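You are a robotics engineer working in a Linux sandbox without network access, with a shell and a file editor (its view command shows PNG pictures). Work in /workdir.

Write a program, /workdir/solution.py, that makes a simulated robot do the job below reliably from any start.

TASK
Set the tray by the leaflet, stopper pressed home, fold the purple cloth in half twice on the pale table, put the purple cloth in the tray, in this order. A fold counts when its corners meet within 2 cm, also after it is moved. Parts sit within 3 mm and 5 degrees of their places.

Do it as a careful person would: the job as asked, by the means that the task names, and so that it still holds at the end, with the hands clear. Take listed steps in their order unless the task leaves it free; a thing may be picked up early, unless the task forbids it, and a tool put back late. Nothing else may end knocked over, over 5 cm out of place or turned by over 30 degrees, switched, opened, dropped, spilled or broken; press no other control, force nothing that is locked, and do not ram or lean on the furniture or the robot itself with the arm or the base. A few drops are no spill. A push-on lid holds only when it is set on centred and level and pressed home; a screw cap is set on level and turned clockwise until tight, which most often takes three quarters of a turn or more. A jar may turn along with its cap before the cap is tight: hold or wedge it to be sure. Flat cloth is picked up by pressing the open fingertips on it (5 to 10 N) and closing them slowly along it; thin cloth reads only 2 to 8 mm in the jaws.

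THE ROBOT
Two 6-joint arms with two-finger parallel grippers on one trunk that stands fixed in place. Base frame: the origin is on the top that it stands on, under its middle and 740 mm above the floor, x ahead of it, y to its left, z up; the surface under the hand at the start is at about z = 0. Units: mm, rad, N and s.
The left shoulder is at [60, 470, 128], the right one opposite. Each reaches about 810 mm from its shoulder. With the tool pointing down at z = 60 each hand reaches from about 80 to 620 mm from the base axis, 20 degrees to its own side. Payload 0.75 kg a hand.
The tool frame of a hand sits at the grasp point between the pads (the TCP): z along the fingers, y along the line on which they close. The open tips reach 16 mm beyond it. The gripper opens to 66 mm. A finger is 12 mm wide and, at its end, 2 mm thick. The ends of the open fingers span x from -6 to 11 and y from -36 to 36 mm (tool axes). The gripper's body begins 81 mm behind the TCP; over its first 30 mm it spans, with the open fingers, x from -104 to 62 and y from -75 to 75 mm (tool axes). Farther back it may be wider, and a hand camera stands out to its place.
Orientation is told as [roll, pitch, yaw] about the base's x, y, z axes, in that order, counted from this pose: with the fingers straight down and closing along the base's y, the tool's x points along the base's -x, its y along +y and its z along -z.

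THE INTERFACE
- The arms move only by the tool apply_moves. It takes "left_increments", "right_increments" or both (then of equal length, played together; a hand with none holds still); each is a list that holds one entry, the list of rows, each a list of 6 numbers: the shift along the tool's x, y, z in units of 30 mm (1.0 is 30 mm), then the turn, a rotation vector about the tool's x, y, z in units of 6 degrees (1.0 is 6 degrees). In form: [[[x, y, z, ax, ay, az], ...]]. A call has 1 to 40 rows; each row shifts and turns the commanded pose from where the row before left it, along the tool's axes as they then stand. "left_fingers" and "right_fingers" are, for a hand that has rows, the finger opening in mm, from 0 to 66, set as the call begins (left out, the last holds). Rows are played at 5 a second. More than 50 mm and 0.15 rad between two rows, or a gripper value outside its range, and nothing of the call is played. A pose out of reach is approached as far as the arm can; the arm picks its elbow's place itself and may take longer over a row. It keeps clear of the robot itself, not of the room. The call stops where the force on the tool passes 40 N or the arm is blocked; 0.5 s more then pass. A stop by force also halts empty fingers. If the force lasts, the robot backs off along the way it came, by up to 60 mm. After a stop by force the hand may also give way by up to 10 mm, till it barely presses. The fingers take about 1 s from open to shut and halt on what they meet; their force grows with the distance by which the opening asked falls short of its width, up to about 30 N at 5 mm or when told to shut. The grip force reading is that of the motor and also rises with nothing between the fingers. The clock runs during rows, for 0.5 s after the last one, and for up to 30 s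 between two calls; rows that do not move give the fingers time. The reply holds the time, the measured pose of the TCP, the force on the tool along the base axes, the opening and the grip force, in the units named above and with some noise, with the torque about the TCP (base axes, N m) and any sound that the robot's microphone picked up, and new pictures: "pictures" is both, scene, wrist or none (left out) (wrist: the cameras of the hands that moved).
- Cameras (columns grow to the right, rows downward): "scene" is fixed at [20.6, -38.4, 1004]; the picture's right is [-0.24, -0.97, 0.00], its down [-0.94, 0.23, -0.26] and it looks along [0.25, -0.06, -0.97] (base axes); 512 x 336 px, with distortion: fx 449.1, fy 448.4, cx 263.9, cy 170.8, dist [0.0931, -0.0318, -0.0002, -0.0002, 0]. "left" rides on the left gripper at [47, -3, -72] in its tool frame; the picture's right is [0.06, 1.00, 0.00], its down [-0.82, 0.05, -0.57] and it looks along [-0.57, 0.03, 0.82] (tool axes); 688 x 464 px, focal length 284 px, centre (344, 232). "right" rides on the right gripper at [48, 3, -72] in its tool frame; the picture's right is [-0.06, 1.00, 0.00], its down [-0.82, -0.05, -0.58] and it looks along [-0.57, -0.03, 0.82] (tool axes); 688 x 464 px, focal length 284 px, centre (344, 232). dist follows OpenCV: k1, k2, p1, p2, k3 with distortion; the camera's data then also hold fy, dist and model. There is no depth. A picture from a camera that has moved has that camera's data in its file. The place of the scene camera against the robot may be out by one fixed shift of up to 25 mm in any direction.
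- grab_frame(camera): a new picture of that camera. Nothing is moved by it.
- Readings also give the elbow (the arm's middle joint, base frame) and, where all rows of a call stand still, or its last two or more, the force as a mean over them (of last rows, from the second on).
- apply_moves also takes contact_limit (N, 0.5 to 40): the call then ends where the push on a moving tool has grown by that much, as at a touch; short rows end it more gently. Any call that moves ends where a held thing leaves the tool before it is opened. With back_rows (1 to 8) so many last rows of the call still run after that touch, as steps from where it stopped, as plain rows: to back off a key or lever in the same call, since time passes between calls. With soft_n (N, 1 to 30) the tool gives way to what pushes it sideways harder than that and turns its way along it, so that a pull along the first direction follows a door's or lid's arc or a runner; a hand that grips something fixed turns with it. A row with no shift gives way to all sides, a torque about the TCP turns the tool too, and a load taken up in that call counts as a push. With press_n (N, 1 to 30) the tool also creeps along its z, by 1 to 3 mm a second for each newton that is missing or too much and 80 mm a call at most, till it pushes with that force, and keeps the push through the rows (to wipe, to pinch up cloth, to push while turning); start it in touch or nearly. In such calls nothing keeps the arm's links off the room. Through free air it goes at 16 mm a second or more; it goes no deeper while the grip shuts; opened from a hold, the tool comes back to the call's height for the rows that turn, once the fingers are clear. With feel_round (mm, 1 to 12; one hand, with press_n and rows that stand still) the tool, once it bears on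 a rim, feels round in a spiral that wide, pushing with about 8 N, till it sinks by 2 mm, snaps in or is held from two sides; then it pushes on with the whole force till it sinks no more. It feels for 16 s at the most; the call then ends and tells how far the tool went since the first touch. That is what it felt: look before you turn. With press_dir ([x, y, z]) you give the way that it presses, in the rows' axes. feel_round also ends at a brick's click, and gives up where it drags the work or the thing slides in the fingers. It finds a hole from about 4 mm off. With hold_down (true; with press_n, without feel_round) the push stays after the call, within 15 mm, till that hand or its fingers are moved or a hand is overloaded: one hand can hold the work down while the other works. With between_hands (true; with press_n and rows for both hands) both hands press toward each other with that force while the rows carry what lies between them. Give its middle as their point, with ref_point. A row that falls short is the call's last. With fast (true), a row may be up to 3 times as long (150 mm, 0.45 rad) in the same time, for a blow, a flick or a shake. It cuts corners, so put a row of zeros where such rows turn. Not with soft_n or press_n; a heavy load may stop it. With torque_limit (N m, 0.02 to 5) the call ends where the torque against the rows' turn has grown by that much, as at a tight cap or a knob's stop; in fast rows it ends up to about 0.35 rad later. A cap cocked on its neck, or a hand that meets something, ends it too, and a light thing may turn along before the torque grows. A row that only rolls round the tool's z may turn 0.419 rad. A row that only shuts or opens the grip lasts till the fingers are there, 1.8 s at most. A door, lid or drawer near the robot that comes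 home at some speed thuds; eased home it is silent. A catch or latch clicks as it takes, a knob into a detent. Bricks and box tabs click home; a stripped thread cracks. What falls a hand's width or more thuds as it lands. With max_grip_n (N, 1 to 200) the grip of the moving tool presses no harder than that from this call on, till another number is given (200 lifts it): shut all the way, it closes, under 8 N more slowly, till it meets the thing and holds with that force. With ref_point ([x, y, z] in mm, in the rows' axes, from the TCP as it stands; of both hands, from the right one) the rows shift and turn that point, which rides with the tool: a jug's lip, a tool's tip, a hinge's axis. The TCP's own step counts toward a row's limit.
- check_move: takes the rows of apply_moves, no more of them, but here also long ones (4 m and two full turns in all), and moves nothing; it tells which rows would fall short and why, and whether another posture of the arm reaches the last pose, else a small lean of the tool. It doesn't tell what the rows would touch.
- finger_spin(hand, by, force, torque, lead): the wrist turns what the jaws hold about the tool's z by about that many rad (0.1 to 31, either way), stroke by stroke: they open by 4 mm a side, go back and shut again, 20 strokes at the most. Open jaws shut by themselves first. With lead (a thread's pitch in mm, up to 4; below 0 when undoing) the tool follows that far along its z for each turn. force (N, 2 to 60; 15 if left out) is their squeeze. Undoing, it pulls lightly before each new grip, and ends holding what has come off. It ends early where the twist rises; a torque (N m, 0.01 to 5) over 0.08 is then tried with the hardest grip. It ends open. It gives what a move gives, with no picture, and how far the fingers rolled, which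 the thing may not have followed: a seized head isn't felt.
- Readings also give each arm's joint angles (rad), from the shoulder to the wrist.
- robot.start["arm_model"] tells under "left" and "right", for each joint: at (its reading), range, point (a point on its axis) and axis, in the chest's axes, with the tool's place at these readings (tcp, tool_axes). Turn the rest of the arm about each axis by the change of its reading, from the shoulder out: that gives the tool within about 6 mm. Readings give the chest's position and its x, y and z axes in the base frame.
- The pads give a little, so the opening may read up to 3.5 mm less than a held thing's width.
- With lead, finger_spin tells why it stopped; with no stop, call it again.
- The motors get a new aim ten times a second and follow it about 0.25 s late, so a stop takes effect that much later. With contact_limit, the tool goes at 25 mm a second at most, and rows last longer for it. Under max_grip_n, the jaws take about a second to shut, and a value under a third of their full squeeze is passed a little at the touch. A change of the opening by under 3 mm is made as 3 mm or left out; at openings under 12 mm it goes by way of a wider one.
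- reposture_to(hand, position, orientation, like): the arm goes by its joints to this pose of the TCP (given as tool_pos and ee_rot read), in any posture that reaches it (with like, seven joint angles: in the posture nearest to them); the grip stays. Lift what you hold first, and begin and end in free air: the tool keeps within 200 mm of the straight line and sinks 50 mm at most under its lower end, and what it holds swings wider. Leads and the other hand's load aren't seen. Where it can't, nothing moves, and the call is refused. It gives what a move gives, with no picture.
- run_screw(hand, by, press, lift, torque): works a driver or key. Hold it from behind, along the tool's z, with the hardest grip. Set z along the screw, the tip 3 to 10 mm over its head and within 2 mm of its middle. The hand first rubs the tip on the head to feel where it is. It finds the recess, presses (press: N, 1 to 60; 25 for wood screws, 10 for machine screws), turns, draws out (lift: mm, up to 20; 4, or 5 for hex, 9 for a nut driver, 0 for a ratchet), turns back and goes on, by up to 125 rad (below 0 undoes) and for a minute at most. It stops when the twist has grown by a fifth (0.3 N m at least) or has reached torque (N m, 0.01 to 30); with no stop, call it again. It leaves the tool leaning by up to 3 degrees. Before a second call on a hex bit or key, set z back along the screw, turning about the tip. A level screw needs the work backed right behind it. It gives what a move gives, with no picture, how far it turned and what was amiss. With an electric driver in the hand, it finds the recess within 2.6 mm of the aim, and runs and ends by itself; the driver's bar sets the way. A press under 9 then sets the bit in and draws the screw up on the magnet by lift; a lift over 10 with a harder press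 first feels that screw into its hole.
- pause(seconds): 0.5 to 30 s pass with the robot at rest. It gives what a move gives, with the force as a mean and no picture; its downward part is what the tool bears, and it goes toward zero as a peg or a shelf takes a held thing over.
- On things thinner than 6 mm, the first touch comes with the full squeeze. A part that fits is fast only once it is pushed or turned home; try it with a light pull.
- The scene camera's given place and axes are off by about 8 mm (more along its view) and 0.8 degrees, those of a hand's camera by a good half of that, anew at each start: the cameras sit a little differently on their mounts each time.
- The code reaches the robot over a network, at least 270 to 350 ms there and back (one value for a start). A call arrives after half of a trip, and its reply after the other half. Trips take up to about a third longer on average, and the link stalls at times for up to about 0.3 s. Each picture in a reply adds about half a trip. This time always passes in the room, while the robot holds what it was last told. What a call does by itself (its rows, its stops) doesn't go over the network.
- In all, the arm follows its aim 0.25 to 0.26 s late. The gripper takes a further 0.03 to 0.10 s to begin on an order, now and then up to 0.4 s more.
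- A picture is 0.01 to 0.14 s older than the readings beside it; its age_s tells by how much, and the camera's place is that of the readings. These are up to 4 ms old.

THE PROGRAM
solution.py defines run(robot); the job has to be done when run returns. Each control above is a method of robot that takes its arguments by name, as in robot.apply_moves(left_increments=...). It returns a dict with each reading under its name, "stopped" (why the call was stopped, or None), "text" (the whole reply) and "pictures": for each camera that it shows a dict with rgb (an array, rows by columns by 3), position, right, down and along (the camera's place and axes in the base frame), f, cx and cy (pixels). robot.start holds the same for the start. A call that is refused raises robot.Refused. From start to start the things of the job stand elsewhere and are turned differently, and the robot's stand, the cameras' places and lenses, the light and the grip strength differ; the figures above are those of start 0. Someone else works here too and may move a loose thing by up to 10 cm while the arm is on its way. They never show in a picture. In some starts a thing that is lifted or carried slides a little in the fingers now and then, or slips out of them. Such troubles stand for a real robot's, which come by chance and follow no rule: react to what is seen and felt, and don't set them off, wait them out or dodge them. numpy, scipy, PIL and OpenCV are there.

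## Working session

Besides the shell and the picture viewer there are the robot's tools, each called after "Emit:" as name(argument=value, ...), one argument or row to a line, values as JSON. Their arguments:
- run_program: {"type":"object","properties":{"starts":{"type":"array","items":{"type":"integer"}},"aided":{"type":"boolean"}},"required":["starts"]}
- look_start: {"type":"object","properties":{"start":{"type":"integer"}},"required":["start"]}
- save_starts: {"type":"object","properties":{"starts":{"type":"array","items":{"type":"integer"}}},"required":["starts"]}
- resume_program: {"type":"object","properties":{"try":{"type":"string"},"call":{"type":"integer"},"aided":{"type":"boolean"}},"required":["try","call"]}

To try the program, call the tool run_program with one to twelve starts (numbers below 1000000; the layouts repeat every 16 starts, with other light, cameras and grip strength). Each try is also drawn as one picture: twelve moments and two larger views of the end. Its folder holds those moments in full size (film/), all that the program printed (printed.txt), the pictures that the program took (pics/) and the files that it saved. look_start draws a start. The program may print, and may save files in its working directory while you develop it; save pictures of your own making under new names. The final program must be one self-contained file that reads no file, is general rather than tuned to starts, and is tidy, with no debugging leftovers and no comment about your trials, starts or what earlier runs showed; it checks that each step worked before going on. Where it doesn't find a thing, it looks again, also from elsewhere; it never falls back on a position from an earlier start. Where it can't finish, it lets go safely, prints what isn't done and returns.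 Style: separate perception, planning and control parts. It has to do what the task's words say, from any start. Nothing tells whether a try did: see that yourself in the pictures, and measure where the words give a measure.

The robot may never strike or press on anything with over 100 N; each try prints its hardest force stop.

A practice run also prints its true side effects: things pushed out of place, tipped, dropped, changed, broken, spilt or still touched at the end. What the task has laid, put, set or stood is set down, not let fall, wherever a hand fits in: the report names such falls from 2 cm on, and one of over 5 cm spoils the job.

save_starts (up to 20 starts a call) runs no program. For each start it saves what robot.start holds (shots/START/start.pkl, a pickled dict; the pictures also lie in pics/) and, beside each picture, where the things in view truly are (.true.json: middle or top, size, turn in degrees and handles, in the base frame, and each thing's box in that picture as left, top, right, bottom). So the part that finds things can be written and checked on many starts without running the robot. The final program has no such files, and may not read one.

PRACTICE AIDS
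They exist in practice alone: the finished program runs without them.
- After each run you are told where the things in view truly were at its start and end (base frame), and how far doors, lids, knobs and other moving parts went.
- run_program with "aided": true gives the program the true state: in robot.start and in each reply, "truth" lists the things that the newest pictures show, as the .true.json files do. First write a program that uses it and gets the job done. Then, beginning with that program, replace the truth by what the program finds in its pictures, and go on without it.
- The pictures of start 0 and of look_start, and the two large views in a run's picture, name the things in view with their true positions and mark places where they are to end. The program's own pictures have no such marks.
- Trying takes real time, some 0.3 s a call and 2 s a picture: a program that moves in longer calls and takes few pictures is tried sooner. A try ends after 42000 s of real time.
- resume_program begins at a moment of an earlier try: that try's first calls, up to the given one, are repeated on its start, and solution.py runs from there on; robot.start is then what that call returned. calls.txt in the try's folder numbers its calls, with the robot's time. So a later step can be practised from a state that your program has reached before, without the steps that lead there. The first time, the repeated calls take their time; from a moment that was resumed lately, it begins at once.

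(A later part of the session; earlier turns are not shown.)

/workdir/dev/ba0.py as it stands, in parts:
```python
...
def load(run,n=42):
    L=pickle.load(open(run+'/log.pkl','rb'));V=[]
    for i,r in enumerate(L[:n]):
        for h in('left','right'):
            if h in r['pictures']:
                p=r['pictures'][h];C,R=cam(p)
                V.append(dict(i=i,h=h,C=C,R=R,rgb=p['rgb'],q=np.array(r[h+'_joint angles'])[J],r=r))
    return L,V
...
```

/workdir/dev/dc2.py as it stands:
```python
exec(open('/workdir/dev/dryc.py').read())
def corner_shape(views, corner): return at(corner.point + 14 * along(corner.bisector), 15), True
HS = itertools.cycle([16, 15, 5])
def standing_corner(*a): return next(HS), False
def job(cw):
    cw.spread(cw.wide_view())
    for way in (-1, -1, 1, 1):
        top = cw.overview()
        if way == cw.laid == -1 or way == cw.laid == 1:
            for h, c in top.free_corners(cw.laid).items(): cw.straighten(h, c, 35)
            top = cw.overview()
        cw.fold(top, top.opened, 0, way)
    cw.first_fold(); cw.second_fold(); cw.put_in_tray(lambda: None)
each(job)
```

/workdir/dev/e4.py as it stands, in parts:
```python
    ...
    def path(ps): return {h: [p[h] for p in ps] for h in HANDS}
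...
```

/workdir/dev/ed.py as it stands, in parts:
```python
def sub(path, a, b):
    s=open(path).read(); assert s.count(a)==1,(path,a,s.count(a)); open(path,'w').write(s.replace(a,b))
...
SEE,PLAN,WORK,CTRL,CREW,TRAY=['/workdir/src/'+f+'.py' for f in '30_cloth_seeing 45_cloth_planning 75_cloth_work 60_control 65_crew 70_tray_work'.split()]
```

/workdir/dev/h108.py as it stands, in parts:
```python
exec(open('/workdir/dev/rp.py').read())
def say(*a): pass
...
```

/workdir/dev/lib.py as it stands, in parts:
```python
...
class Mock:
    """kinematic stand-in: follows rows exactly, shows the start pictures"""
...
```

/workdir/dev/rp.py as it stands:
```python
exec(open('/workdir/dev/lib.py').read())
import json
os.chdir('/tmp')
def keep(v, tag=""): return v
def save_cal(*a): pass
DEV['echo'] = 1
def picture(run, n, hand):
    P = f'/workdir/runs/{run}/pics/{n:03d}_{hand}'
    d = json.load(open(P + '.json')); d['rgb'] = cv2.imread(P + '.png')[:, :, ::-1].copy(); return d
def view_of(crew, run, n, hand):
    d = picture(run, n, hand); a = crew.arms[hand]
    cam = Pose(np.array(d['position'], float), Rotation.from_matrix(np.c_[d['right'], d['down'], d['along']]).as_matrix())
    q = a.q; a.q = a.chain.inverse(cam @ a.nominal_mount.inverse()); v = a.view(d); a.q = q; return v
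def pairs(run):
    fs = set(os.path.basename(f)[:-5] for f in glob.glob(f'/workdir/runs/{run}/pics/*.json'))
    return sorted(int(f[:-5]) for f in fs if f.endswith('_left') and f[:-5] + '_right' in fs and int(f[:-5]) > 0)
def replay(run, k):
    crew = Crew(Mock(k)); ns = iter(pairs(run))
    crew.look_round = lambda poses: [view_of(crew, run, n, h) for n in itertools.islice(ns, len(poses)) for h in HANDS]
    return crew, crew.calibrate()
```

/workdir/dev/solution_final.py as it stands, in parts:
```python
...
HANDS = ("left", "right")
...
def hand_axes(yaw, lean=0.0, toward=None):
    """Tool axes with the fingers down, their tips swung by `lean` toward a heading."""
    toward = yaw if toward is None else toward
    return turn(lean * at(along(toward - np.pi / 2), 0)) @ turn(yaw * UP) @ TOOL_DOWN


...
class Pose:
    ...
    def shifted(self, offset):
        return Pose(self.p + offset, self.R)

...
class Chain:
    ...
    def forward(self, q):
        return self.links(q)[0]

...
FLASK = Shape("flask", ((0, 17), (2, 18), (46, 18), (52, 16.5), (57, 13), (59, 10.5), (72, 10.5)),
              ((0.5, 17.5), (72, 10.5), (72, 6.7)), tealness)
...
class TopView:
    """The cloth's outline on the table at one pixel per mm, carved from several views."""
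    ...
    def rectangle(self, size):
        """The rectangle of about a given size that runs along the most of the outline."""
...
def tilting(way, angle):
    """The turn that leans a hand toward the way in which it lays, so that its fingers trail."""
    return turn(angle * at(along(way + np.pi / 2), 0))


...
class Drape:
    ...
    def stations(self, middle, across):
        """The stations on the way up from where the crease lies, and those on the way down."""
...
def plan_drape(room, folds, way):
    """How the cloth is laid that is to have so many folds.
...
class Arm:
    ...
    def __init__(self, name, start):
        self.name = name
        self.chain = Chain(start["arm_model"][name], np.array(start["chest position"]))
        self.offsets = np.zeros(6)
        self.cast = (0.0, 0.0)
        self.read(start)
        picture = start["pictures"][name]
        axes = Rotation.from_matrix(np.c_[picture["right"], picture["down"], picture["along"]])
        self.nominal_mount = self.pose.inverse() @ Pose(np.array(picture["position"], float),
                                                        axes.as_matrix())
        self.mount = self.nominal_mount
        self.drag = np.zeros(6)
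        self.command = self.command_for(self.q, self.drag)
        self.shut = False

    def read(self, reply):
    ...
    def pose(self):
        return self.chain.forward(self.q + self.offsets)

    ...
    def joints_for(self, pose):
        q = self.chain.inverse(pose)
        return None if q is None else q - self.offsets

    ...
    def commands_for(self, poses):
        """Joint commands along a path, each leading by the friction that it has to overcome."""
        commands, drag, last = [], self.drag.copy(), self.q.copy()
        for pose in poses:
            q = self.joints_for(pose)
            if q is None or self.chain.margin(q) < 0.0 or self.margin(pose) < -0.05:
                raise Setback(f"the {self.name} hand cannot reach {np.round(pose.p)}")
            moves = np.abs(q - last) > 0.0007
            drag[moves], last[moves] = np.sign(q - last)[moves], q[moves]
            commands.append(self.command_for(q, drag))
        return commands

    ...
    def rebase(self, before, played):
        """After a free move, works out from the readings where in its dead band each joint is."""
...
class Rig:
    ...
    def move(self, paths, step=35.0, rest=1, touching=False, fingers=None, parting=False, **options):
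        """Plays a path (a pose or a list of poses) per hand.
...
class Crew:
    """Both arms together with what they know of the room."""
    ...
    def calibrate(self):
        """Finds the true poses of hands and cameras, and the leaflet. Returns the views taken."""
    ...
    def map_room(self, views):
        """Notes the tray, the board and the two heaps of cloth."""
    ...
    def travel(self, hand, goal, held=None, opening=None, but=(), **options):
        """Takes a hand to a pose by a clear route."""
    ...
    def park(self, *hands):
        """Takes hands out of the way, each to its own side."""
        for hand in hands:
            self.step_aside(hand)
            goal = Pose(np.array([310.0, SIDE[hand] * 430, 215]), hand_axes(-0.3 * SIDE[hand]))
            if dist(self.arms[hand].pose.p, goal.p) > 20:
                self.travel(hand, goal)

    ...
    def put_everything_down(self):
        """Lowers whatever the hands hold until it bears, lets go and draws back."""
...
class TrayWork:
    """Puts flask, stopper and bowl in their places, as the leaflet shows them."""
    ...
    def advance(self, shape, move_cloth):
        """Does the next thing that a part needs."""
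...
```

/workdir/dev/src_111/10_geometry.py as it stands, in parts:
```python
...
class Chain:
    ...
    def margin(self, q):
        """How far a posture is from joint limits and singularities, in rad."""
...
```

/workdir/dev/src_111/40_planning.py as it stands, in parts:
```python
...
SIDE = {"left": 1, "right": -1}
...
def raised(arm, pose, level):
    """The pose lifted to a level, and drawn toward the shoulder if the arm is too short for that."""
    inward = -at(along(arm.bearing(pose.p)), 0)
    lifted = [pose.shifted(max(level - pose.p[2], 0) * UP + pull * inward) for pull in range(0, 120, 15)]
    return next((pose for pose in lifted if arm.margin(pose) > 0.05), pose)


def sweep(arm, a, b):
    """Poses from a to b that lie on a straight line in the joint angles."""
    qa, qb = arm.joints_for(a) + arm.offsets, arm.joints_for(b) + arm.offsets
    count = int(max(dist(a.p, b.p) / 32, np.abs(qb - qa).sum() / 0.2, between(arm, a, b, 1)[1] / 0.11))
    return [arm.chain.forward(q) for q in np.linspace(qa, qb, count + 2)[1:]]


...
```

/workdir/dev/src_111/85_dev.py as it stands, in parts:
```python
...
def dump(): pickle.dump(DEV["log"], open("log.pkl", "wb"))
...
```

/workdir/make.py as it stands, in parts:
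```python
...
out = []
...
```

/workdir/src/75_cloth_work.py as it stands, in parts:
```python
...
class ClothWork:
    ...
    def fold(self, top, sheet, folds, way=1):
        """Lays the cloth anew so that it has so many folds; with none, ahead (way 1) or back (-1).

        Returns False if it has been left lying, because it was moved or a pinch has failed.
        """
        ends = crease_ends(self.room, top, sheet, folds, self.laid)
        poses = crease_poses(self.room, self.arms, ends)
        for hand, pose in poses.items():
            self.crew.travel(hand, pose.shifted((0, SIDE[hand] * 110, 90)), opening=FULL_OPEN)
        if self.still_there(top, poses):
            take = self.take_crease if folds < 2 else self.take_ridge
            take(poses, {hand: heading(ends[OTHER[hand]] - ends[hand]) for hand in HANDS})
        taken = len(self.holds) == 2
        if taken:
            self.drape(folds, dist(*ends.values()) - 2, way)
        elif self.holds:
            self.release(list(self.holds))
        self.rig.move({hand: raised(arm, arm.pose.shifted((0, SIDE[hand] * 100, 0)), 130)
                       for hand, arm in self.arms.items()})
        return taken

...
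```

Emit:
run_program(
  starts=[220,221,222,223,224,225,226,227,228,229],
)

```text
start 220: the program ran to its end; ended at 941 s after 375 calls; force stops 0; side effects: none; picture: runs/111_start220/film.png
truly, at the start (base frame, mm): compress tray middle [351.0, -408.0, 11.0], turned -72.0 degrees; teal flask middle [387.0, 21.0, 36.0], turned 102.0 degrees; dipping bowl middle [246.0, 214.0, 29.0], turned 7.0 degrees; cork stopper middle [317.0, 187.0, 21.0], turned -79.0 degrees; purple cloth middle [371.0, -74.0, 19.0], its own corners [[392.0, -30.0, 1.0], [415.0, -149.0, 1.0], [367.0, -34.0, 39.0], [349.0, 47.0, 1.0]], 24% lying open; pale table top [335.0, -110.0, 0.0], turned -90.0 degrees; tray top [337.0, -365.0, 8.0], turned -72.0 degrees; small board middle [307.0, 185.0, 10.0], turned -79.0 degrees; leaflet middle [624.0, -122.0, 133.0], turned -88.0 degrees; yellow t-shirt middle [324.0, 395.0, 35.0], its own corners (two of the hem, then the upper outer ends) [[263.0, 393.0, 2.0], [320.0, 398.0, 1.0], [357.0, 302.0, 1.0], [280.0, 466.0, 1.0]], the middle of its top edge [407.0, 381.0, 2.0], 19% lying open
truly, at the end (base frame, mm): compress tray middle [351.0, -408.0, 11.0], turned -72.0 degrees; teal flask middle [432.0, -489.0, 44.0], turned 44.0 degrees; dipping bowl middle [340.0, -519.0, 29.0], turned -9.0 degrees; cork stopper middle [432.0, -489.0, 81.0], turned 177.0 degrees; purple cloth middle [242.0, -61.0, 4.0], its own corners [[388.0, -200.0, 7.0], [154.0, -201.0, 1.0], [152.0, 75.0, 1.0], [343.0, 66.0, 16.0]], 79% lying open; pale table top [335.0, -110.0, 0.0], turned -90.0 degrees; tray top [337.0, -365.0, 8.0], turned -72.0 degrees; small board middle [307.0, 185.0, 10.0], turned -78.0 degrees; yellow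 t-shirt middle [324.0, 395.0, 35.0], its own corners (two of the hem, then the upper outer ends) [[263.0, 393.0, 2.0], [320.0, 398.0, 1.0], [357.0, 302.0, 1.0], [280.0, 466.0, 1.0]], the middle of its top edge [407.0, 381.0, 2.0], 19% lying open
Not done: folding the cloth and putting it in the tray (the cloth is not folded twice and in the tray).
The hands could not be parked (the right hand cannot reach [ 123. -296.  112.]).

start 221: the program ran to its end; ended at 976 s after 349 calls; force stops 0; side effects: none; picture: runs/111_start221/film.png
truly, at the start (base frame, mm): compress tray middle [343.0, -385.0, 11.0], turned -85.0 degrees; teal flask middle [389.0, -100.0, 36.0], turned -127.0 degrees; dipping bowl middle [417.0, 54.0, 21.0], turned -152.0 degrees; cork stopper middle [354.0, 245.0, 21.0], turned -88.0 degrees; purple cloth middle [362.0, -15.0, 20.0], its own corners [[383.0, 25.0, 1.0], [371.0, -79.0, 1.0], [313.0, 38.0, 23.0], [337.0, 105.0, 1.0]], 24% lying open; pale table top [335.0, -60.0, 0.0], turned -90.0 degrees; tray top [339.0, -340.0, 8.0], turned -85.0 degrees; small board middle [344.0, 244.0, 10.0], turned -88.0 degrees; leaflet middle [620.0, -60.0, 133.0], turned -90.0 degrees
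truly, at the end (base frame, mm): compress tray middle [343.0, -385.0, 11.0], turned -85.0 degrees; teal flask middle [403.0, -482.0, 44.0], turned 161.0 degrees; dipping bowl middle [306.0, -490.0, 29.0], turned 43.0 degrees; cork stopper middle [403.0, -482.0, 81.0], turned 152.0 degrees; purple cloth middle [334.0, -329.0, 11.0], its own corners [[263.0, -261.0, 15.0], [266.0, -261.0, 11.0], [260.0, -262.0, 10.0], [260.0, -270.0, 9.0]], 26% lying open; pale table top [335.0, -60.0, 0.0], turned -90.0 degrees; tray top [339.0, -340.0, 8.0], turned -85.0 degrees; yellow t-shirt middle [323.0, 445.0, 35.0], its own corners (two of the hem, then the upper outer ends) [[262.0, 443.0, 2.0], [320.0, 448.0, 1.0], [357.0, 352.0, 1.0], [280.0, 516.0, 1.0]], the middle of its top edge [407.0, 431.0, 2.0], 19% lying open; small board middle [343.0, 246.0, 10.0], turned -88.0 degrees

start 222: the program ran to its end; ended at 985 s after 395 calls; force stops 0; side effects: none; picture: runs/111_start222/film.png
truly, at the start (base frame, mm): compress tray middle [312.0, -353.0, 11.0], turned -91.0 degrees; teal flask middle [415.0, 35.0, 36.0], turned -99.0 degrees; dipping bowl middle [291.0, 94.0, 21.0], turned -151.0 degrees; cork stopper middle [315.0, 234.0, 21.0], turned -88.0 degrees; purple cloth middle [311.0, -47.0, 20.0], its own corners [[336.0, -8.0, 2.0], [360.0, -130.0, 1.0], [275.0, -9.0, 20.0], [278.0, 51.0, 1.0]], 25% lying open; pale table top [285.0, -60.0, 0.0], turned -90.0 degrees; tray top [313.0, -308.0, 8.0], turned -91.0 degrees; leaflet middle [558.0, -69.0, 133.0], turned -93.0 degrees; small board middle [305.0, 233.0, 10.0], turned -88.0 degrees; yellow t-shirt middle [274.0, 445.0, 35.0], its own corners (two of the hem, then the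 upper outer ends) [[213.0, 443.0, 2.0], [270.0, 448.0, 1.0], [307.0, 352.0, 1.0], [230.0, 516.0, 1.0]], the middle of its top edge [357.0, 431.0, 2.0], 19% lying open
truly, at the end (base frame, mm): compress tray middle [314.0, -353.0, 11.0], turned -91.0 degrees; teal flask middle [365.0, -456.0, 44.0], turned -107.0 degrees; dipping bowl middle [267.0, -454.0, 29.0], turned -135.0 degrees; cork stopper middle [365.0, -456.0, 81.0], turned 135.0 degrees; purple cloth middle [307.0, -319.0, 11.0], its own corners [[241.0, -244.0, 13.0], [242.0, -247.0, 14.0], [238.0, -251.0, 9.0], [244.0, -244.0, 9.0]], 26% lying open; pale table top [285.0, -60.0, 0.0], turned -90.0 degrees; tray top [315.0, -308.0, 8.0], turned -91.0 degrees; yellow t-shirt middle [274.0, 445.0, 35.0], its own corners (two of the hem, then the upper outer ends) [[213.0, 443.0, 2.0], [270.0, 448.0, 1.0], [307.0, 352.0, 1.0], [230.0, 516.0, 1.0]], the middle of its top edge [357.0, 431.0, 2.0], 19% lying open; small board middle [305.0, 233.0, 10.0], turned -88.0 degrees

start 223: the program ran to its end; ended at 3022 s after 1109 calls; force stops 0; side effects: none; picture: runs/111_start223/film.png
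truly, at the start (base frame, mm): compress tray middle [309.0, -362.0, 11.0], turned -79.0 degrees; teal flask middle [472.0, -31.0, 17.0], turned 67.0 degrees; dipping bowl middle [206.0, 246.0, 29.0], turned -36.0 degrees; cork stopper middle [314.0, 233.0, 21.0], turned -93.0 degrees; purple cloth middle [367.0, 41.0, 19.0], its own corners [[376.0, 73.0, 1.0], [347.0, -47.0, 13.0], [302.0, -66.0, 1.0], [290.0, 110.0, 1.0]], 31% lying open; pale table top [335.0, -60.0, 0.0], turned -90.0 degrees; tray top [301.0, -318.0, 8.0], turned -79.0 degrees; small board middle [304.0, 233.0, 10.0], turned -93.0 degrees; leaflet middle [634.0, -87.0, 133.0], turned -90.0 degrees; yellow t-shirt middle [324.0, 445.0, 35.0], its own corners (two of the hem, then the upper outer ends) [[263.0, 443.0, 2.0], [320.0, 448.0, 1.0], [357.0, 352.0, 1.0], [280.0, 516.0, 1.0]], the middle of its top edge [407.0, 431.0, 2.0], 19% lying open
truly, at the end (base frame, mm): compress tray middle [309.0, -362.0, 11.0], turned -79.0 degrees; teal flask middle [379.0, -453.0, 44.0], turned -101.0 degrees; dipping bowl middle [283.0, -471.0, 29.0], turned -130.0 degrees; cork stopper middle [379.0, -453.0, 81.0], turned 134.0 degrees; purple cloth middle [299.0, -309.0, 11.0], its own corners [[226.0, -246.0, 12.0], [231.0, -251.0, 14.0], [223.0, -256.0, 9.0], [227.0, -244.0, 9.0]], 27% lying open; pale table top [335.0, -60.0, 0.0], turned -90.0 degrees; tray top [300.0, -318.0, 8.0], turned -79.0 degrees; yellow t-shirt middle [324.0, 445.0, 35.0], its own corners (two of the hem, then the upper outer ends) [[263.0, 443.0, 2.0], [320.0, 448.0, 1.0], [357.0, 352.0, 1.0], [280.0, 516.0, 1.0]], the middle of its top edge [407.0, 431.0, 2.0], 19% lying open; small board middle [304.0, 233.0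, 10.0], turned -93.0 degrees

start 224: the program ran to its end; ended at 1092 s after 388 calls; force stops 0; side effects: none; picture: runs/111_start224/film.png
truly, at the start (base frame, mm): compress tray middle [320.0, -365.0, 11.0], turned -94.0 degrees; teal flask middle [435.0, 15.0, 36.0], turned 173.0 degrees; dipping bowl middle [394.0, 180.0, 25.0], turned 92.0 degrees; cork stopper middle [317.0, 234.0, 21.0], turned -66.0 degrees; purple cloth middle [379.0, -25.0, 21.0], its own corners [[407.0, 13.0, 3.0], [388.0, -100.0, 1.0], [336.0, 37.0, 21.0], [369.0, 97.0, 2.0]], 22% lying open; pale table top [335.0, -60.0, 0.0], turned -90.0 degrees; tray top [324.0, -320.0, 8.0], turned -94.0 degrees; leaflet middle [593.0, -53.0, 133.0], turned -95.0 degrees; small board middle [308.0, 230.0, 10.0], turned -66.0 degrees; yellow t-shirt middle [324.0, 445.0, 35.0], its own corners (two of the hem, then the upper outer ends) [[263.0, 443.0, 2.0], [320.0, 448.0, 1.0], [357.0, 352.0, 1.0], [280.0, 516.0, 1.0]], the middle of its top edge [407.0, 431.0, 2.0], 19% lying open
truly, at the end (base frame, mm): compress tray middle [321.0, -365.0, 11.0], turned -94.0 degrees; teal flask middle [366.0, -471.0, 44.0], turned 70.0 degrees; dipping bowl middle [269.0, -464.0, 29.0], turned 63.0 degrees; cork stopper middle [366.0, -471.0, 81.0], turned -170.0 degrees; purple cloth middle [324.0, -310.0, 11.0], its own corners [[395.0, -242.0, 13.0], [393.0, -240.0, 12.0], [393.0, -240.0, 11.0], [395.0, -248.0, 11.0]], 26% lying open; pale table top [335.0, -60.0, 0.0], turned -90.0 degrees; tray top [324.0, -320.0, 8.0], turned -94.0 degrees; small board middle [307.0, 231.0, 10.0], turned -66.0 degrees

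start 225: the program ran to its end; ended at 3270 s after 1134 calls; force stops 0; side effects: none; picture: runs/111_start225/film.png
truly, at the start (base frame, mm): compress tray middle [357.0, -372.0, 11.0], turned -82.0 degrees; teal flask middle [449.0, 25.0, 36.0], turned 4.0 degrees; dipping bowl middle [330.0, 74.0, 21.0], turned -16.0 degrees; cork stopper middle [321.0, 239.0, 21.0], turned -88.0 degrees; purple cloth middle [376.0, -6.0, 21.0], its own corners [[395.0, 30.0, 1.0], [414.0, -93.0, 1.0], [374.0, 37.0, 5.0], [337.0, 88.0, 49.0]], 23% lying open; pale table top [335.0, -60.0, 0.0], turned -90.0 degrees; tray top [351.0, -327.0, 8.0], turned -82.0 degrees; small board middle [311.0, 238.0, 10.0], turned -88.0 degrees; leaflet middle [615.0, -41.0, 133.0], turned -91.0 degrees; yellow t-shirt middle [324.0, 445.0, 35.0], its own corners (two of the hem, then the upper outer ends) [[263.0, 443.0, 2.0], [320.0, 448.0, 1.0], [357.0, 352.0, 1.0], [280.0, 516.0, 1.0]], the middle of its top edge [407.0, 431.0, 2.0], 19% lying open
truly, at the end (base frame, mm): compress tray middle [357.0, -372.0, 11.0], turned -83.0 degrees; teal flask middle [423.0, -466.0, 44.0], turned -66.0 degrees; dipping bowl middle [326.0, -479.0, 29.0], turned -118.0 degrees; cork stopper middle [423.0, -466.0, 81.0], turned 165.0 degrees; purple cloth middle [355.0, -14.0, 6.0], its own corners [[377.0, 132.0, 7.0], [238.0, 130.0, 1.0], [246.0, -160.0, 20.0], [406.0, -118.0, 1.0]], 67% lying open; pale table top [335.0, -60.0, 0.0], turned -90.0 degrees; tray top [351.0, -327.0, 8.0], turned -83.0 degrees; yellow t-shirt middle [324.0, 445.0, 35.0], its own corners (two of the hem, then the upper outer ends) [[263.0, 443.0, 2.0], [320.0, 448.0, 1.0], [357.0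, 352.0, 1.0], [280.0, 516.0, 1.0]], the middle of its top edge [407.0, 431.0, 2.0], 19% lying open; small board middle [312.0, 239.0, 10.0], turned -88.0 degrees
Not done: folding the cloth and putting it in the tray (the cloth is not folded twice and in the tray).

start 226: the program ran to its end; ended at 3025 s after 1053 calls; force stops 0; side effects: none; picture: runs/111_start226/film.png
truly, at the start (base frame, mm): compress tray middle [313.0, -362.0, 11.0], turned -87.0 degrees; teal flask middle [424.0, -4.0, 36.0], turned 23.0 degrees; dipping bowl middle [205.0, 243.0, 29.0], turned -119.0 degrees; cork stopper middle [318.0, 243.0, 21.0], turned -94.0 degrees; purple cloth middle [326.0, -6.0, 20.0], its own corners [[344.0, 39.0, 3.0], [346.0, -89.0, 1.0], [331.0, 1.0, 36.0], [296.0, 84.0, 1.0]], 26% lying open; pale table top [335.0, -60.0, 0.0], turned -90.0 degrees; tray top [311.0, -317.0, 8.0], turned -87.0 degrees; small board middle [308.0, 243.0, 10.0], turned -94.0 degrees; leaflet middle [615.0, -70.0, 133.0], turned -93.0 degrees; yellow t-shirt middle [324.0, 445.0, 35.0], its own corners (two of the hem, then the upper outer ends) [[263.0, 443.0, 2.0], [320.0, 448.0, 1.0], [357.0, 352.0, 1.0], [280.0, 516.0, 1.0]], the middle of its top edge [407.0, 431.0, 2.0], 19% lying open
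truly, at the end (base frame, mm): compress tray middle [313.0, -362.0, 11.0], turned -87.0 degrees; teal flask middle [369.0, -462.0, 44.0], turned -51.0 degrees; dipping bowl middle [273.0, -465.0, 29.0], turned 107.0 degrees; cork stopper middle [369.0, -462.0, 81.0], turned 162.0 degrees; purple cloth middle [362.0, -7.0, 7.0], its own corners [[248.0, 142.0, 10.0], [404.0, 96.0, 16.0], [421.0, -150.0, 17.0], [270.0, -106.0, 9.0]], 61% lying open; pale table top [335.0, -60.0, 0.0], turned -90.0 degrees; tray top [311.0, -317.0, 8.0], turned -87.0 degrees; yellow t-shirt middle [324.0, 445.0, 35.0], its own corners (two of the hem, then the upper outer ends) [[263.0, 443.0, 2.0], [320.0, 448.0, 1.0], [357.0, 352.0, 1.0], [280.0, 516.0, 1.0]], the middle of its top edge [407.0, 431.0, 2.0], 19% lying open; small board middle [307.0, 244.0, 10.0], turned -94.0 degrees
Not done: folding the cloth and putting it in the tray (the cloth is not folded twice and in the tray).

start 227: the program ran to its end; ended at 973 s after 374 calls; force stops 0; side effects: none; picture: runs/111_start227/film.png
truly, at the start (base frame, mm): compress tray middle [347.0, -368.0, 11.0], turned -87.0 degrees; teal flask middle [365.0, 183.0, 44.0], turned 147.0 degrees; dipping bowl middle [443.0, 32.0, 21.0], turned 80.0 degrees; cork stopper middle [338.0, 238.0, 21.0], turned -93.0 degrees; purple cloth middle [350.0, 4.0, 19.0], its own corners [[378.0, 50.0, 1.0], [365.0, -74.0, 1.0], [311.0, 62.0, 22.0], [327.0, 128.0, 2.0]], 23% lying open; pale table top [335.0, -60.0, 0.0], turned -90.0 degrees; tray top [344.0, -323.0, 8.0], turned -87.0 degrees; small board middle [328.0, 239.0, 10.0], turned -93.0 degrees; leaflet middle [616.0, -51.0, 133.0], turned -92.0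 degrees; yellow t-shirt middle [323.0, 445.0, 35.0], its own corners (two of the hem, then the upper outer ends) [[262.0, 443.0, 2.0], [320.0, 448.0, 1.0], [357.0, 352.0, 1.0], [280.0, 516.0, 1.0]], the middle of its top edge [407.0, 431.0, 2.0], 19% lying open
truly, at the end (base frame, mm): compress tray middle [347.0, -368.0, 11.0], turned -87.0 degrees; teal flask middle [405.0, -467.0, 44.0], turned -4.0 degrees; dipping bowl middle [308.0, -472.0, 29.0], turned -68.0 degrees; cork stopper middle [405.0, -467.0, 81.0], turned 163.0 degrees; purple cloth middle [336.0, -314.0, 11.0], its own corners [[267.0, -243.0, 9.0], [268.0, -248.0, 21.0], [262.0, -253.0, 9.0], [267.0, -244.0, 9.0]], 26% lying open; pale table top [335.0, -60.0, 0.0], turned -90.0 degrees; tray top [344.0, -323.0, 8.0], turned -87.0 degrees; yellow t-shirt middle [323.0, 445.0, 35.0], its own corners (two of the hem, then the upper outer ends) [[262.0, 443.0, 2.0], [320.0, 448.0, 1.0], [357.0, 352.0, 1.0], [280.0, 516.0, 1.0]], the middle of its top edge [407.0, 431.0, 2.0], 19% lying open; small board middle [327.0, 240.0, 10.0], turned -93.0 degrees

start 228: the program ran to its end; ended at 3091 s after 1045 calls; force stops 0; side effects: none; picture: runs/111_start228/film.png
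truly, at the start (base frame, mm): compress tray middle [292.0, -400.0, 11.0], turned -82.0 degrees; teal flask middle [297.0, 60.0, 36.0], turned -54.0 degrees; dipping bowl middle [127.0, 196.0, 26.0], turned 51.0 degrees; cork stopper middle [263.0, 190.0, 21.0], turned -94.0 degrees; purple cloth middle [261.0, -40.0, 18.0], its own corners [[288.0, 1.0, 1.0], [295.0, -132.0, 1.0], [258.0, 7.0, 9.0], [216.0, 64.0, 1.0]], 24% lying open; pale table top [285.0, -110.0, 0.0], turned -90.0 degrees; tray top [285.0, -355.0, 8.0], turned -82.0 degrees; small board middle [253.0, 191.0, 10.0], turned -94.0 degrees; leaflet middle [573.0, -126.0, 133.0], turned -93.0 degrees; yellow t-shirt middle [273.0, 395.0, 35.0], its own corners (two of the hem, then the upper outer ends) [[212.0, 393.0, 2.0], [270.0, 398.0, 1.0], [307.0, 302.0, 1.0], [230.0, 466.0, 1.0]], the middle of its top edge [357.0, 381.0, 2.0], 19% lying open
truly, at the end (base frame, mm): compress tray middle [292.0, -400.0, 11.0], turned -82.0 degrees; teal flask middle [358.0, -494.0, 44.0], turned 155.0 degrees; dipping bowl middle [262.0, -508.0, 29.0], turned -24.0 degrees; cork stopper middle [358.0, -494.0, 81.0], turned -139.0 degrees; purple cloth middle [262.0, -129.0, 5.0], its own corners [[395.0, -53.0, 1.0], [379.0, -67.0, 7.0], [113.0, -107.0, 10.0], [122.0, -87.0, 7.0]], 44% lying open; pale table top [285.0, -110.0, 0.0], turned -90.0 degrees; tray top [285.0, -356.0, 8.0], turned -82.0 degrees; yellow t-shirt middle [273.0, 395.0, 35.0], its own corners (two of the hem, then the upper outer ends) [[212.0, 393.0, 2.0], [270.0, 398.0, 1.0], [307.0, 302.0, 1.0], [230.0, 466.0, 1.0]], the middle of its top edge [357.0, 381.0, 2.0], 19% lying open; small board middle [252.0, 192.0, 10.0],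 turned -94.0 degrees; leaflet middle [573.0, -126.0, 133.0], turned -93.0 degrees
Not done: folding the cloth and putting it in the tray (the cloth is not folded twice and in the tray).

start 229: the program ran to its end; ended at 1213 s after 462 calls; force stops 0; side effects: none; picture: runs/111_start229/film.png
truly, at the start (base frame, mm): compress tray middle [355.0, -409.0, 11.0], turned -110.0 degrees; teal flask middle [234.0, 309.0, 18.0], turned -9.0 degrees; dipping bowl middle [447.0, -65.0, 21.0], turned -150.0 degrees; cork stopper middle [306.0, 185.0, 21.0], turned -99.0 degrees; purple cloth middle [298.0, -55.0, 18.0], its own corners [[336.0, -20.0, 2.0], [343.0, -150.0, 1.0], [275.0, 8.0, 34.0], [270.0, 65.0, 4.0]], 24% lying open; pale table top [335.0, -110.0, 0.0], turned -90.0 degrees; tray top [370.0, -367.0, 8.0], turned -110.0 degrees; small board middle [296.0, 187.0, 10.0], turned -99.0 degrees; leaflet middle [620.0, -110.0, 133.0], turned -90.0 degrees; yellow t-shirt middle [323.0, 395.0, 34.0], its own corners (two of the hem, then the upper outer ends) [[263.0, 393.0, 2.0], [320.0, 398.0, 1.0], [357.0, 302.0, 1.0], [280.0, 466.0, 1.0]], the middle of its top edge [407.0, 381.0, 2.0], 19% lying open
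truly, at the end (base frame, mm): compress tray middle [355.0, -409.0, 11.0], turned -110.0 degrees; teal flask middle [369.0, -524.0, 44.0], turned 142.0 degrees; dipping bowl middle [278.0, -490.0, 29.0], turned 180.0 degrees; cork stopper middle [369.0, -524.0, 81.0], turned 126.0 degrees; purple cloth middle [367.0, -361.0, 12.0], its own corners [[450.0, -314.0, 9.0], [443.0, -302.0, 10.0], [448.0, -303.0, 13.0], [450.0, -311.0, 19.0]], 26% lying open; pale table top [335.0, -110.0, 0.0], turned -90.0 degrees; tray top [370.0, -367.0, 8.0], turned -110.0 degrees; yellow t-shirt middle [323.0, 395.0, 34.0], its own corners (two of the hem, then the upper outer ends) [[263.0, 393.0, 2.0], [320.0, 398.0, 1.0], [357.0, 302.0, 1.0], [280.0, 466.0, 1.0]], the middle of its top edge [407.0, 381.0, 2.0], 19% lying open; small board middle [295.0, 187.0, 10.0], turned -99.0 degrees
```

```bash
cd /workdir && tail -14 runs/111_start220/calls.txt | tr '\n' ';'; cat > dev/r220.py <<'EOF'
exec(open('/workdir/dev/rp.py').read())
run='111_start220'
fs = sorted((int(f.split('_')[0]), f.split('_')[1]) for f in (os.path.basename(f)[:-5] for f in glob.glob(f'/workdir/runs/{run}/pics/*.json')))
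crew, views = replay(run, 12); crew.map_room(views)
pickle.dump((crew.room, {h: (a.offsets, a.mount) for h, a in crew.arms.items()}), open('/tmp/r220.pkl', 'wb'))
print({h: a.offsets * 1000 for h, a in crew.arms.items()})
for n, h in fs[-10:]:
    v = view_of(crew, run, n, h); print(n, h, v.tool.p, '%.2f' % v.tool.yaw, v.q * 100, '%.2f' % crew.arms[h].margin(v.tool))
EOF
timeout 30 python3 dev/r220.py; sed -n '/^class Chain/,$p' src/10_geometry.py; sed -n '/^def leaning/,/^def /p;/^def pinch_pose/,/^def /p' src/45_cloth_planning.py
python3 - <<'EOF'
import numpy as np
C={221:[[263,-261,15],[266,-261,11],[260,-262,10],[260,-270,9]],222:[[241,-244,13],[242,-247,14],[238,-251,9],[244,-244,9]],223:[[226,-246,12],[231,-251,14],[223,-256,9],[227,-244,9]],224:[[395,-242,13],[393,-240,12],[393,-240,11],[395,-248,11]],227:[[267,-243,9],[268,-248,21],[262,-253,9],[267,-244,9]],229:[[450,-314,9],[443,-302,10],[448,-303,13],[450,-311,19]]}
print({k:round(float(max(np.linalg.norm(np.subtract(a,b)) for a in c for b in c)),1) for k,c in C.items()})
EOF
```

```text
362 902.9 s apply_moves;363 904.4 s apply_moves;364 905.7 s apply_moves;365 906.9 s apply_moves;366 908.6 s apply_moves;367 909.8 s apply_moves;368 915.9 s apply_moves;369 918.1 s apply_moves;370 925.6 s apply_moves;371 934.0 s apply_moves;372 935.8 s apply_moves;373 937.6 s apply_moves;374 939.4 s apply_moves;375 941.0 s apply_moves;cal True Leaflet(foot=np.float64(518.0), slant=np.float64(-0.009999999999999787)) 360 [0.8 2.6]
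{'left': array([-10.4,  -1.8,  -5.4,  68. ,   2.1,   2.5]), 'right': array([-26.4,  -6.6,   6.4,  29.1,  59.1, -32.1])}
390 left [335.8  87.8 247.3] -1.58 [ 93.2  37.  100.7  -1.1 170.1 -64.6] 0.50
390 right [ 336.2 -214.   246.1] -4.71 [ 74.    2.7 148.3   3.5 151.6 -82.4] 0.39
394 left [300.5  84.4  78.9] -1.69 [102.1  40.3 152.3  -6.2 121.8 -68.1] 0.72
394 right [ 269.  -176.3   76.6] 1.46 [ 97.9  12.9 193.5  -3.  101.6 -47.1] 0.50
408 left [200.6  87.1 243.5] -1.57 [121.6  12.  137.9  -4.2 157.7 -36.1] 0.53
408 right [ 202.  -216.1  245.4] -4.71 [106.4 -26.4 179.7   0.4 148.  -50.4] 0.17
409 left [339.8  83.3 246.5] -1.58 [ 93.3  39.6  96.8  -1.5 171.3 -64.6] 0.49
409 right [ 335.  -212.8  244.6] -4.71 [ 74.4   2.9 148.5   3.6 151.6 -82.2] 0.39
413 left [246.9  63.8  75.2] -1.56 [114.9  38.5 156.6  -6.5 119.5 -42.3] 0.74
413 right [ 247.7 -196.4   72.6] -4.70 [100.2   5.7 204.6  -4.2  98.6 -56.8] 0.45
class Chain:
    """Kinematics of one arm, built from the robot's own description of it."""

    JOINTS = [0, 1, 3, 4, 5, 6]

    def __init__(self, model, chest):
        readings = np.array(model["at"])[self.JOINTS]
        axes = unit(np.array(model["axis"])[self.JOINTS])
        points = np.array(model["point"])[self.JOINTS] + chest
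        frame, self.axes, self.points = Pose(np.zeros(3), np.eye(3)), [], []
        for reading, axis, point in zip(readings, axes, points):
            self.axes.append(np.round(frame.R @ axis))
            self.points.append(frame.apply(point))
            frame = frame @ self._hinge(axis, point, -reading)
        self.tcp = frame.apply(np.array(model["tcp"]) + chest)
        self.signs = np.sum(self.axes, axis=1)
        self.limits = np.array(model["range"])[self.JOINTS]
        self.shoulder = self.points[1]

    @staticmethod
    def _hinge(axis, point, angle):
        rotation = turn(axis * angle)
        return Pose(point - rotation @ point, rotation)

    def links(self, q):
        """The tool's pose, and the axis and a point of each joint."""
        frame, axes, points = Pose(np.zeros(3), np.eye(3)), [], []
        for angle, axis, point in zip(q, self.axes, self.points):
            axes.append(frame.R @ axis)
            points.append(frame.apply(point))
            frame = frame @ self._hinge(axis, point, angle)
        return Pose(frame.apply(self.tcp), frame.R), np.array(axes), np.array(points)

    def forward(self, q):
        return self.links(q)[0]

    def inverse(self, pose):
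        """Joint angles with the elbow up, or None if the arm is too short."""
        shoulder, elbow, wrist = self.points[1], self.points[2], self.points[4]
        goal = pose.p - pose.R[:, 2] * (self.tcp[2] - wrist[2]) - shoulder
        upper, fore = elbow - shoulder, wrist - elbow
        a, b = np.linalg.norm(upper), np.linalg.norm(fore)
        cosine = (goal @ goal - a * a - b * b) / (2 * a * b)
        if abs(cosine) > 1:
            return None
        bend, kink = np.arccos(cosine), np.arctan2(upper[0], upper[2])
        bearing = heading(goal)
        pitch = (np.arctan2(np.hypot(*goal[:2]), goal[2]) - kink
                 - np.arctan2(b * np.sin(bend), a + b * cosine))
        rest = (turn(bearing * UP) @ turn([0, pitch + bend + kink, 0])).T @ pose.R
        return self.signs * [bearing, pitch, bend + kink, np.arctan2(rest[1, 2], rest[0, 2]),
                             np.arccos(np.clip(rest[2, 2], -1, 1)),
                             np.arctan2(rest[2, 1], -rest[2, 0])]

    def margin(self, q):
        """How far a posture is from joint limits and singularities, in rad."""
        if q is None:
            return -1.0
        return min((q - self.limits[:, 0]).min(), (self.limits[:, 1] - q).min(),
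                   q[2] - 0.36, q[4] - 0.2)


def leaning(room, arm, point, axes):
    """The tool pose with the tips at a point, swung from `axes` no more than reach and room ask."""
    best, best_gap, bearing = None, -np.inf, arm.bearing(point)
    for lean in np.arange(0.0, 1.5, 0.05):
        for toward in (bearing, bearing + np.pi, heading(-point), 0.0)[:4 if 0 < lean < 0.7 else 1]:
            pose = tips_at(point, turn(lean * at(along(toward - np.pi / 2), 0)) @ axes)
            if arm.margin(pose) > 0.11:
                gap = room.clearance(pose.apply(HAND_BODY)).min()
                if gap > 20:
                    return pose
                if gap > best_gap + 2:
                    best, best_gap = pose, gap
    if best_gap < 3:
        raise Setback(f"the {arm.name} hand cannot reach {np.round(point)}")
    return best


def pinch_pose(room, arm, xy, line, prefer=None, roll=0.0):
def pinch_pose(room, arm, xy, line, prefer=None, roll=0.0):
    """The pose for a pinch at xy with the tool's x along a line, of the two ways round the better.

    Returns it with its yaw.
    """
    prefer = arm.bearing(xy) if prefer is None else prefer
    nearest = prefer + wrap(line - prefer, np.pi)
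    level = max(room.level(xy + aside * along(line + np.pi / 2)) for aside in (-22, 0, 22))
    for yaw in (nearest, nearest - np.pi * np.sign(nearest - arm.bearing(xy))):
        for lean in np.arange(0.0, 0.9, 0.05):
            toward = yaw + np.pi * (np.cos(yaw - arm.bearing(xy)) < 0)
            pose = tips_at(at(xy, level), turn(roll * at(along(line), 0)) @ hand_axes(yaw, lean, toward))
            if (min(arm.margin(pose), arm.margin(pose.shifted(70 * UP))) > 0.1
                    and room.clearance(pose.apply(HAND_BODY)).min() > 10):
                return pose, yaw
    raise Setback(f"the {arm.name} hand cannot pinch at {np.round(xy)}")


def finger_room(room, xy, line, span):
{221: 11.2, 222: 9.2, 223: 12.6, 224: 8.3, 227: 14.3, 229: 14.5}
```

View /workdir/runs/111_start220/film.png

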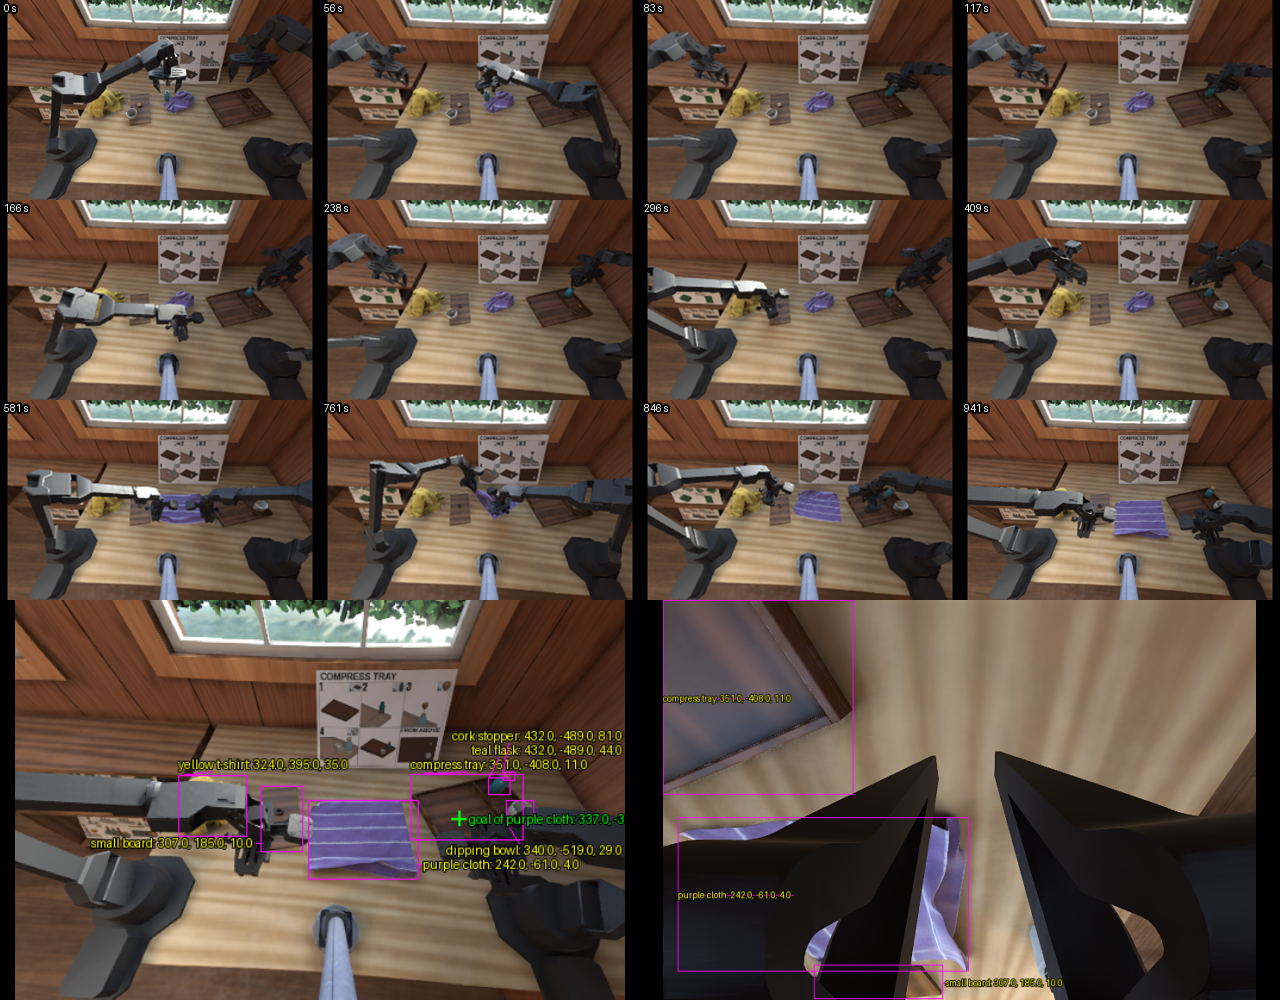

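```bash
cd /workdir && cat > dev/r220b.py <<'EOF'
exec(open('/workdir/dev/rp.py').read())
def say(*a): pass
def fresh():
    crew = Crew(Mock(12)); crew.room, cal = pickle.load(open('/tmp/r220.pkl', 'rb')); crew.room.cloth = None
    for h, a in crew.arms.items(): a.offsets, a.mount = cal[h]
    return crew
def put(crew, hand, pose):
    a, m = crew.arms[hand], crew.rig.robot; a.q = a.joints_for(pose); a.rebase(None, None); m.arms[hand].q = a.q.copy(); m.cmd[hand] = a.chain.forward(a.command)
c = fresh(); plan = plan_drape(c.room, 0, -1); st = plan.stations(np.array([250., -66]), np.pi / 2)[1][-1]
poses = [Pose(np.array([123., -296, 112]), st.tilt @ hand_axes(np.pi / 2))] + [Pose(np.array([123., y, 112]), tilting(np.pi, t) @ hand_axes(np.pi / 2)) for y, t in ((-296, -.3), (-296, 0), (-310, .3), (-310, -.3))]
for p in poses:
    c = fresh(); put(c, 'right', p); a = c.arms['right']; out = ['margin %.3f chain %.3f' % (a.margin(p), a.chain.margin(a.q))]
    try: c.put_everything_down(); c.park(*HANDS); out.append(f'parked at {a.pose.p}')
    except Setback as e: out.append(str(e))
    print(p.R[:, 2], *out)
EOF
echo BEFORE; timeout 30 python3 dev/r220b.py; python3 - <<'EOF'
exec(open('/workdir/dev/ed.py').read())
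sub(CTRL, '''        """Joint commands along a path, each leading by the friction that it has to overcome."""
        commands, drag, last = [], self.drag.copy(), self.q.copy()
''', '''        """Joint commands along a path, each leading by the friction that it has to overcome.

        An arm that has come to rest a little beyond its bounds may still set out from there.
        """
        commands, drag, last = [], self.drag.copy(), self.q.copy()
        joint_bound = np.clip(self.chain.margin(self.q) - 0.02, -0.05, 0.0)
        bound = np.clip(self.margin(self.pose) - 0.03, -0.2, -0.05)
''')
sub(CTRL, "self.chain.margin(q) < 0.0 or self.margin(pose) < -0.05:", "self.chain.margin(q) < joint_bound or self.margin(pose) < bound:")
sub(WORK, '''        self.rig.move({hand: raised(arm, arm.pose.shifted((0, SIDE[hand] * 100, 0)), 130)
                       for hand, arm in self.arms.items()})
''', '''        self.rig.move({hand: withdrawn(arm) for hand, arm in self.arms.items()})
''')
sub('/workdir/src/40_planning.py', '''def sweep(arm, a, b):''', '''def withdrawn(arm):
    """The hand's pose lifted and drawn toward its own side, as far as the arm allows."""
    poses = (raised(arm, arm.pose.shifted((0, SIDE[arm.name] * aside, 0)), 130) for aside in (100, 70, 40, 0))
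    return next((pose for pose in poses if arm.margin(pose) > 0.02), arm.pose)


def sweep(arm, a, b):''')
EOF
echo AFTER; timeout 30 python3 dev/r220b.py; (timeout 45 python3 dev/dc2.py "[12,4]" q 2>&1 | tail -3 | cut -c1-250) & (timeout 45 python3 dev/dc2.py "[7]" q 2>&1 | tail -2 | cut -c1-250; timeout 20 python3 dev/dry.py "[2]" none | tail -2); wait; python3 make.py final
```

```text
BEFORE
[ 0.  0. -1.] margin -0.061 chain 0.665 the right hand cannot reach [ 123. -296.  124.]
[-0.3  0.  -1. ] margin 0.072 chain 0.719 parked at [ 310.2 -430.4  214.9]
[ 0.  0. -1.] margin -0.061 chain 0.665 the right hand cannot reach [ 123. -296.  124.]
[ 0.3 -0.  -1. ] margin -0.162 chain 0.579 the right hand cannot reach [ 119. -310.  124.]
[-0.3  0.  -1. ] margin 0.042 chain 0.687 parked at [ 310.2 -430.4  214.9]
AFTER
[ 0.  0. -1.] margin -0.061 chain 0.665 parked at [ 310.4 -430.5  214.8]
[-0.3  0.  -1. ] margin 0.072 chain 0.719 parked at [ 310.2 -430.4  214.9]
[ 0.  0. -1.] margin -0.061 chain 0.665 parked at [ 310.4 -430.5  214.8]
[ 0.3 -0.  -1. ] margin -0.162 chain 0.579 parked at [ 310.3 -430.5  214.8]
[-0.3  0.  -1. ] margin 0.042 chain 0.687 parked at [ 310.2 -430.4  214.9]
7 ok None [275.  20.] 4689 [22, 9] []
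== layout 2
  ok rows 968 t 8
12 ok None [275. -60.] 4746 [23, 5] [['spread', 'open_out', 'lay_diagonal', 'release', 'fingers', ('right', 'tray', array([ 406., -221.,   20.]))]]
4 ok None [275. -50.] 4717 [23, 9] []
3116 lines
```

```bash
cd /workdir && cp solution.py dev/solution_final.py && cat > dev/p111.py <<'EOF'
exec(open('/workdir/dev/rp.py').read())
def say(*a): pass
for s in eval(sys.argv[1]):
    run = f'111_start{s}'; crew, views = replay(run, s % 16); ps = pairs(run)
    pos = {n: json.load(open(f'/workdir/runs/{run}/pics/{n:03d}_left.json'))['position'] for n in ps}
    out = []
    for a, b in zip(ps, ps[1:]):
        if abs(pos[b][0] - pos[a][0] - 130) < 12 and abs(pos[b][1] - pos[a][1]) < 10 and pos[a][2] > 290:
            top = TopView([view_of(crew, run, n, h) for n in (a, b) for h in HANDS]); share = len(top.spots) / 290 ** 2
            if share < 0.35: sh = top.rectangle(np.array([145., 145.])); out.append('[packet fit %.2f excess %.0f,%.0f]' % (sh.support, sh.size[0] - 145, sh.size[1] - 145))
            else: out.append('%.0f' % (100 * share))
    print(s, *out, flush=True)
EOF
(timeout 150 python3 dev/p111.py "[225,226,228]" > /tmp/p111 2>&1 &) ; cat >> solution.py <<'EOF'


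def do_job(crew, left_to_do):
    views = crew.calibrate()
    crew.map_room(views)
    tray = TrayWork(crew, views)
    tray.advance(FLASK, None)
    arm = crew.arms["right"]
    crew.travel("right", Pose(np.array([135., -230, 130]), hand_axes(np.pi / 2)))
    for _ in range(25):
        if arm.margin(arm.pose) < -0.06: break
        crew.rig.move({"right": arm.pose.shifted((-2, -6, 0))})
    print("beyond", arm.pose.p.round(), round(arm.margin(arm.pose), 3))
    crew.park(*HANDS)
    print("parked", arm.pose.p.round())
    crew.travel("right", Pose(np.array([123., -196, 100]), hand_axes(np.pi / 2)))
    crew.rig.move({"right": withdrawn(arm)})
    print("withdrawn", arm.pose.p.round(), round(arm.margin(arm.pose), 3))
EOF
```

```text
(no output)
```

Emit:
resume_program(
  try="108_start213",
  call=23,
)

```text
start 213: the program ran to its end; ended at 188 s after 20 calls; force stops 0; side effects: none; picture: runs/112_start213/film.png
truly, at the start (base frame, mm): compress tray middle [355.0, -409.0, 11.0], turned -110.0 degrees; teal flask middle [234.0, 309.0, 18.0], turned -9.0 degrees; dipping bowl middle [447.0, -65.0, 21.0], turned -150.0 degrees; cork stopper middle [305.0, 186.0, 21.0], turned -99.0 degrees; purple cloth middle [298.0, -55.0, 18.0], its own corners [[336.0, -20.0, 2.0], [343.0, -150.0, 1.0], [275.0, 8.0, 34.0], [270.0, 65.0, 4.0]], 24% lying open; pale table top [335.0, -110.0, 0.0], turned -90.0 degrees; tray top [370.0, -367.0, 8.0], turned -110.0 degrees; small board middle [296.0, 187.0, 10.0], turned -99.0 degrees; leaflet middle [620.0, -110.0, 133.0], turned -90.0 degrees; yellow t-shirt middle [323.0, 395.0, 34.0], its own corners (two of the hem, then the upper outer ends) [[262.0, 393.0, 2.0], [320.0, 398.0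, 1.0], [357.0, 302.0, 1.0], [280.0, 466.0, 1.0]], the middle of its top edge [407.0, 381.0, 2.0], 19% lying open
truly, at the end (base frame, mm): compress tray middle [355.0, -409.0, 11.0], turned -110.0 degrees; teal flask middle [230.0, 284.0, 20.0], turned -133.0 degrees; dipping bowl middle [447.0, -65.0, 21.0], turned -150.0 degrees; cork stopper middle [306.0, 185.0, 21.0], turned -99.0 degrees; purple cloth middle [298.0, -55.0, 18.0], its own corners [[336.0, -20.0, 2.0], [343.0, -150.0, 1.0], [275.0, 8.0, 34.0], [270.0, 65.0, 4.0]], 24% lying open; pale table top [335.0, -110.0, 0.0], turned -90.0 degrees; tray top [370.0, -367.0, 8.0], turned -110.0 degrees; yellow t-shirt middle [324.0, 395.0, 34.0], its own corners (two of the hem, then the upper outer ends) [[262.0, 393.0, 2.0], [320.0, 398.0, 1.0], [357.0, 302.0, 1.0], [280.0, 466.0, 1.0]], the middle of its top edge [407.0, 381.0, 2.0], 19% lying open; small board middle [296.0, 186.0, 10.0], turned -99.0 degrees
Not done: setting the tray and folding the cloth and putting it in the tray (a move was cut short: stopped in row 12 (left hand): the held thing left the tool; the commanded pose is now the measured one).
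```

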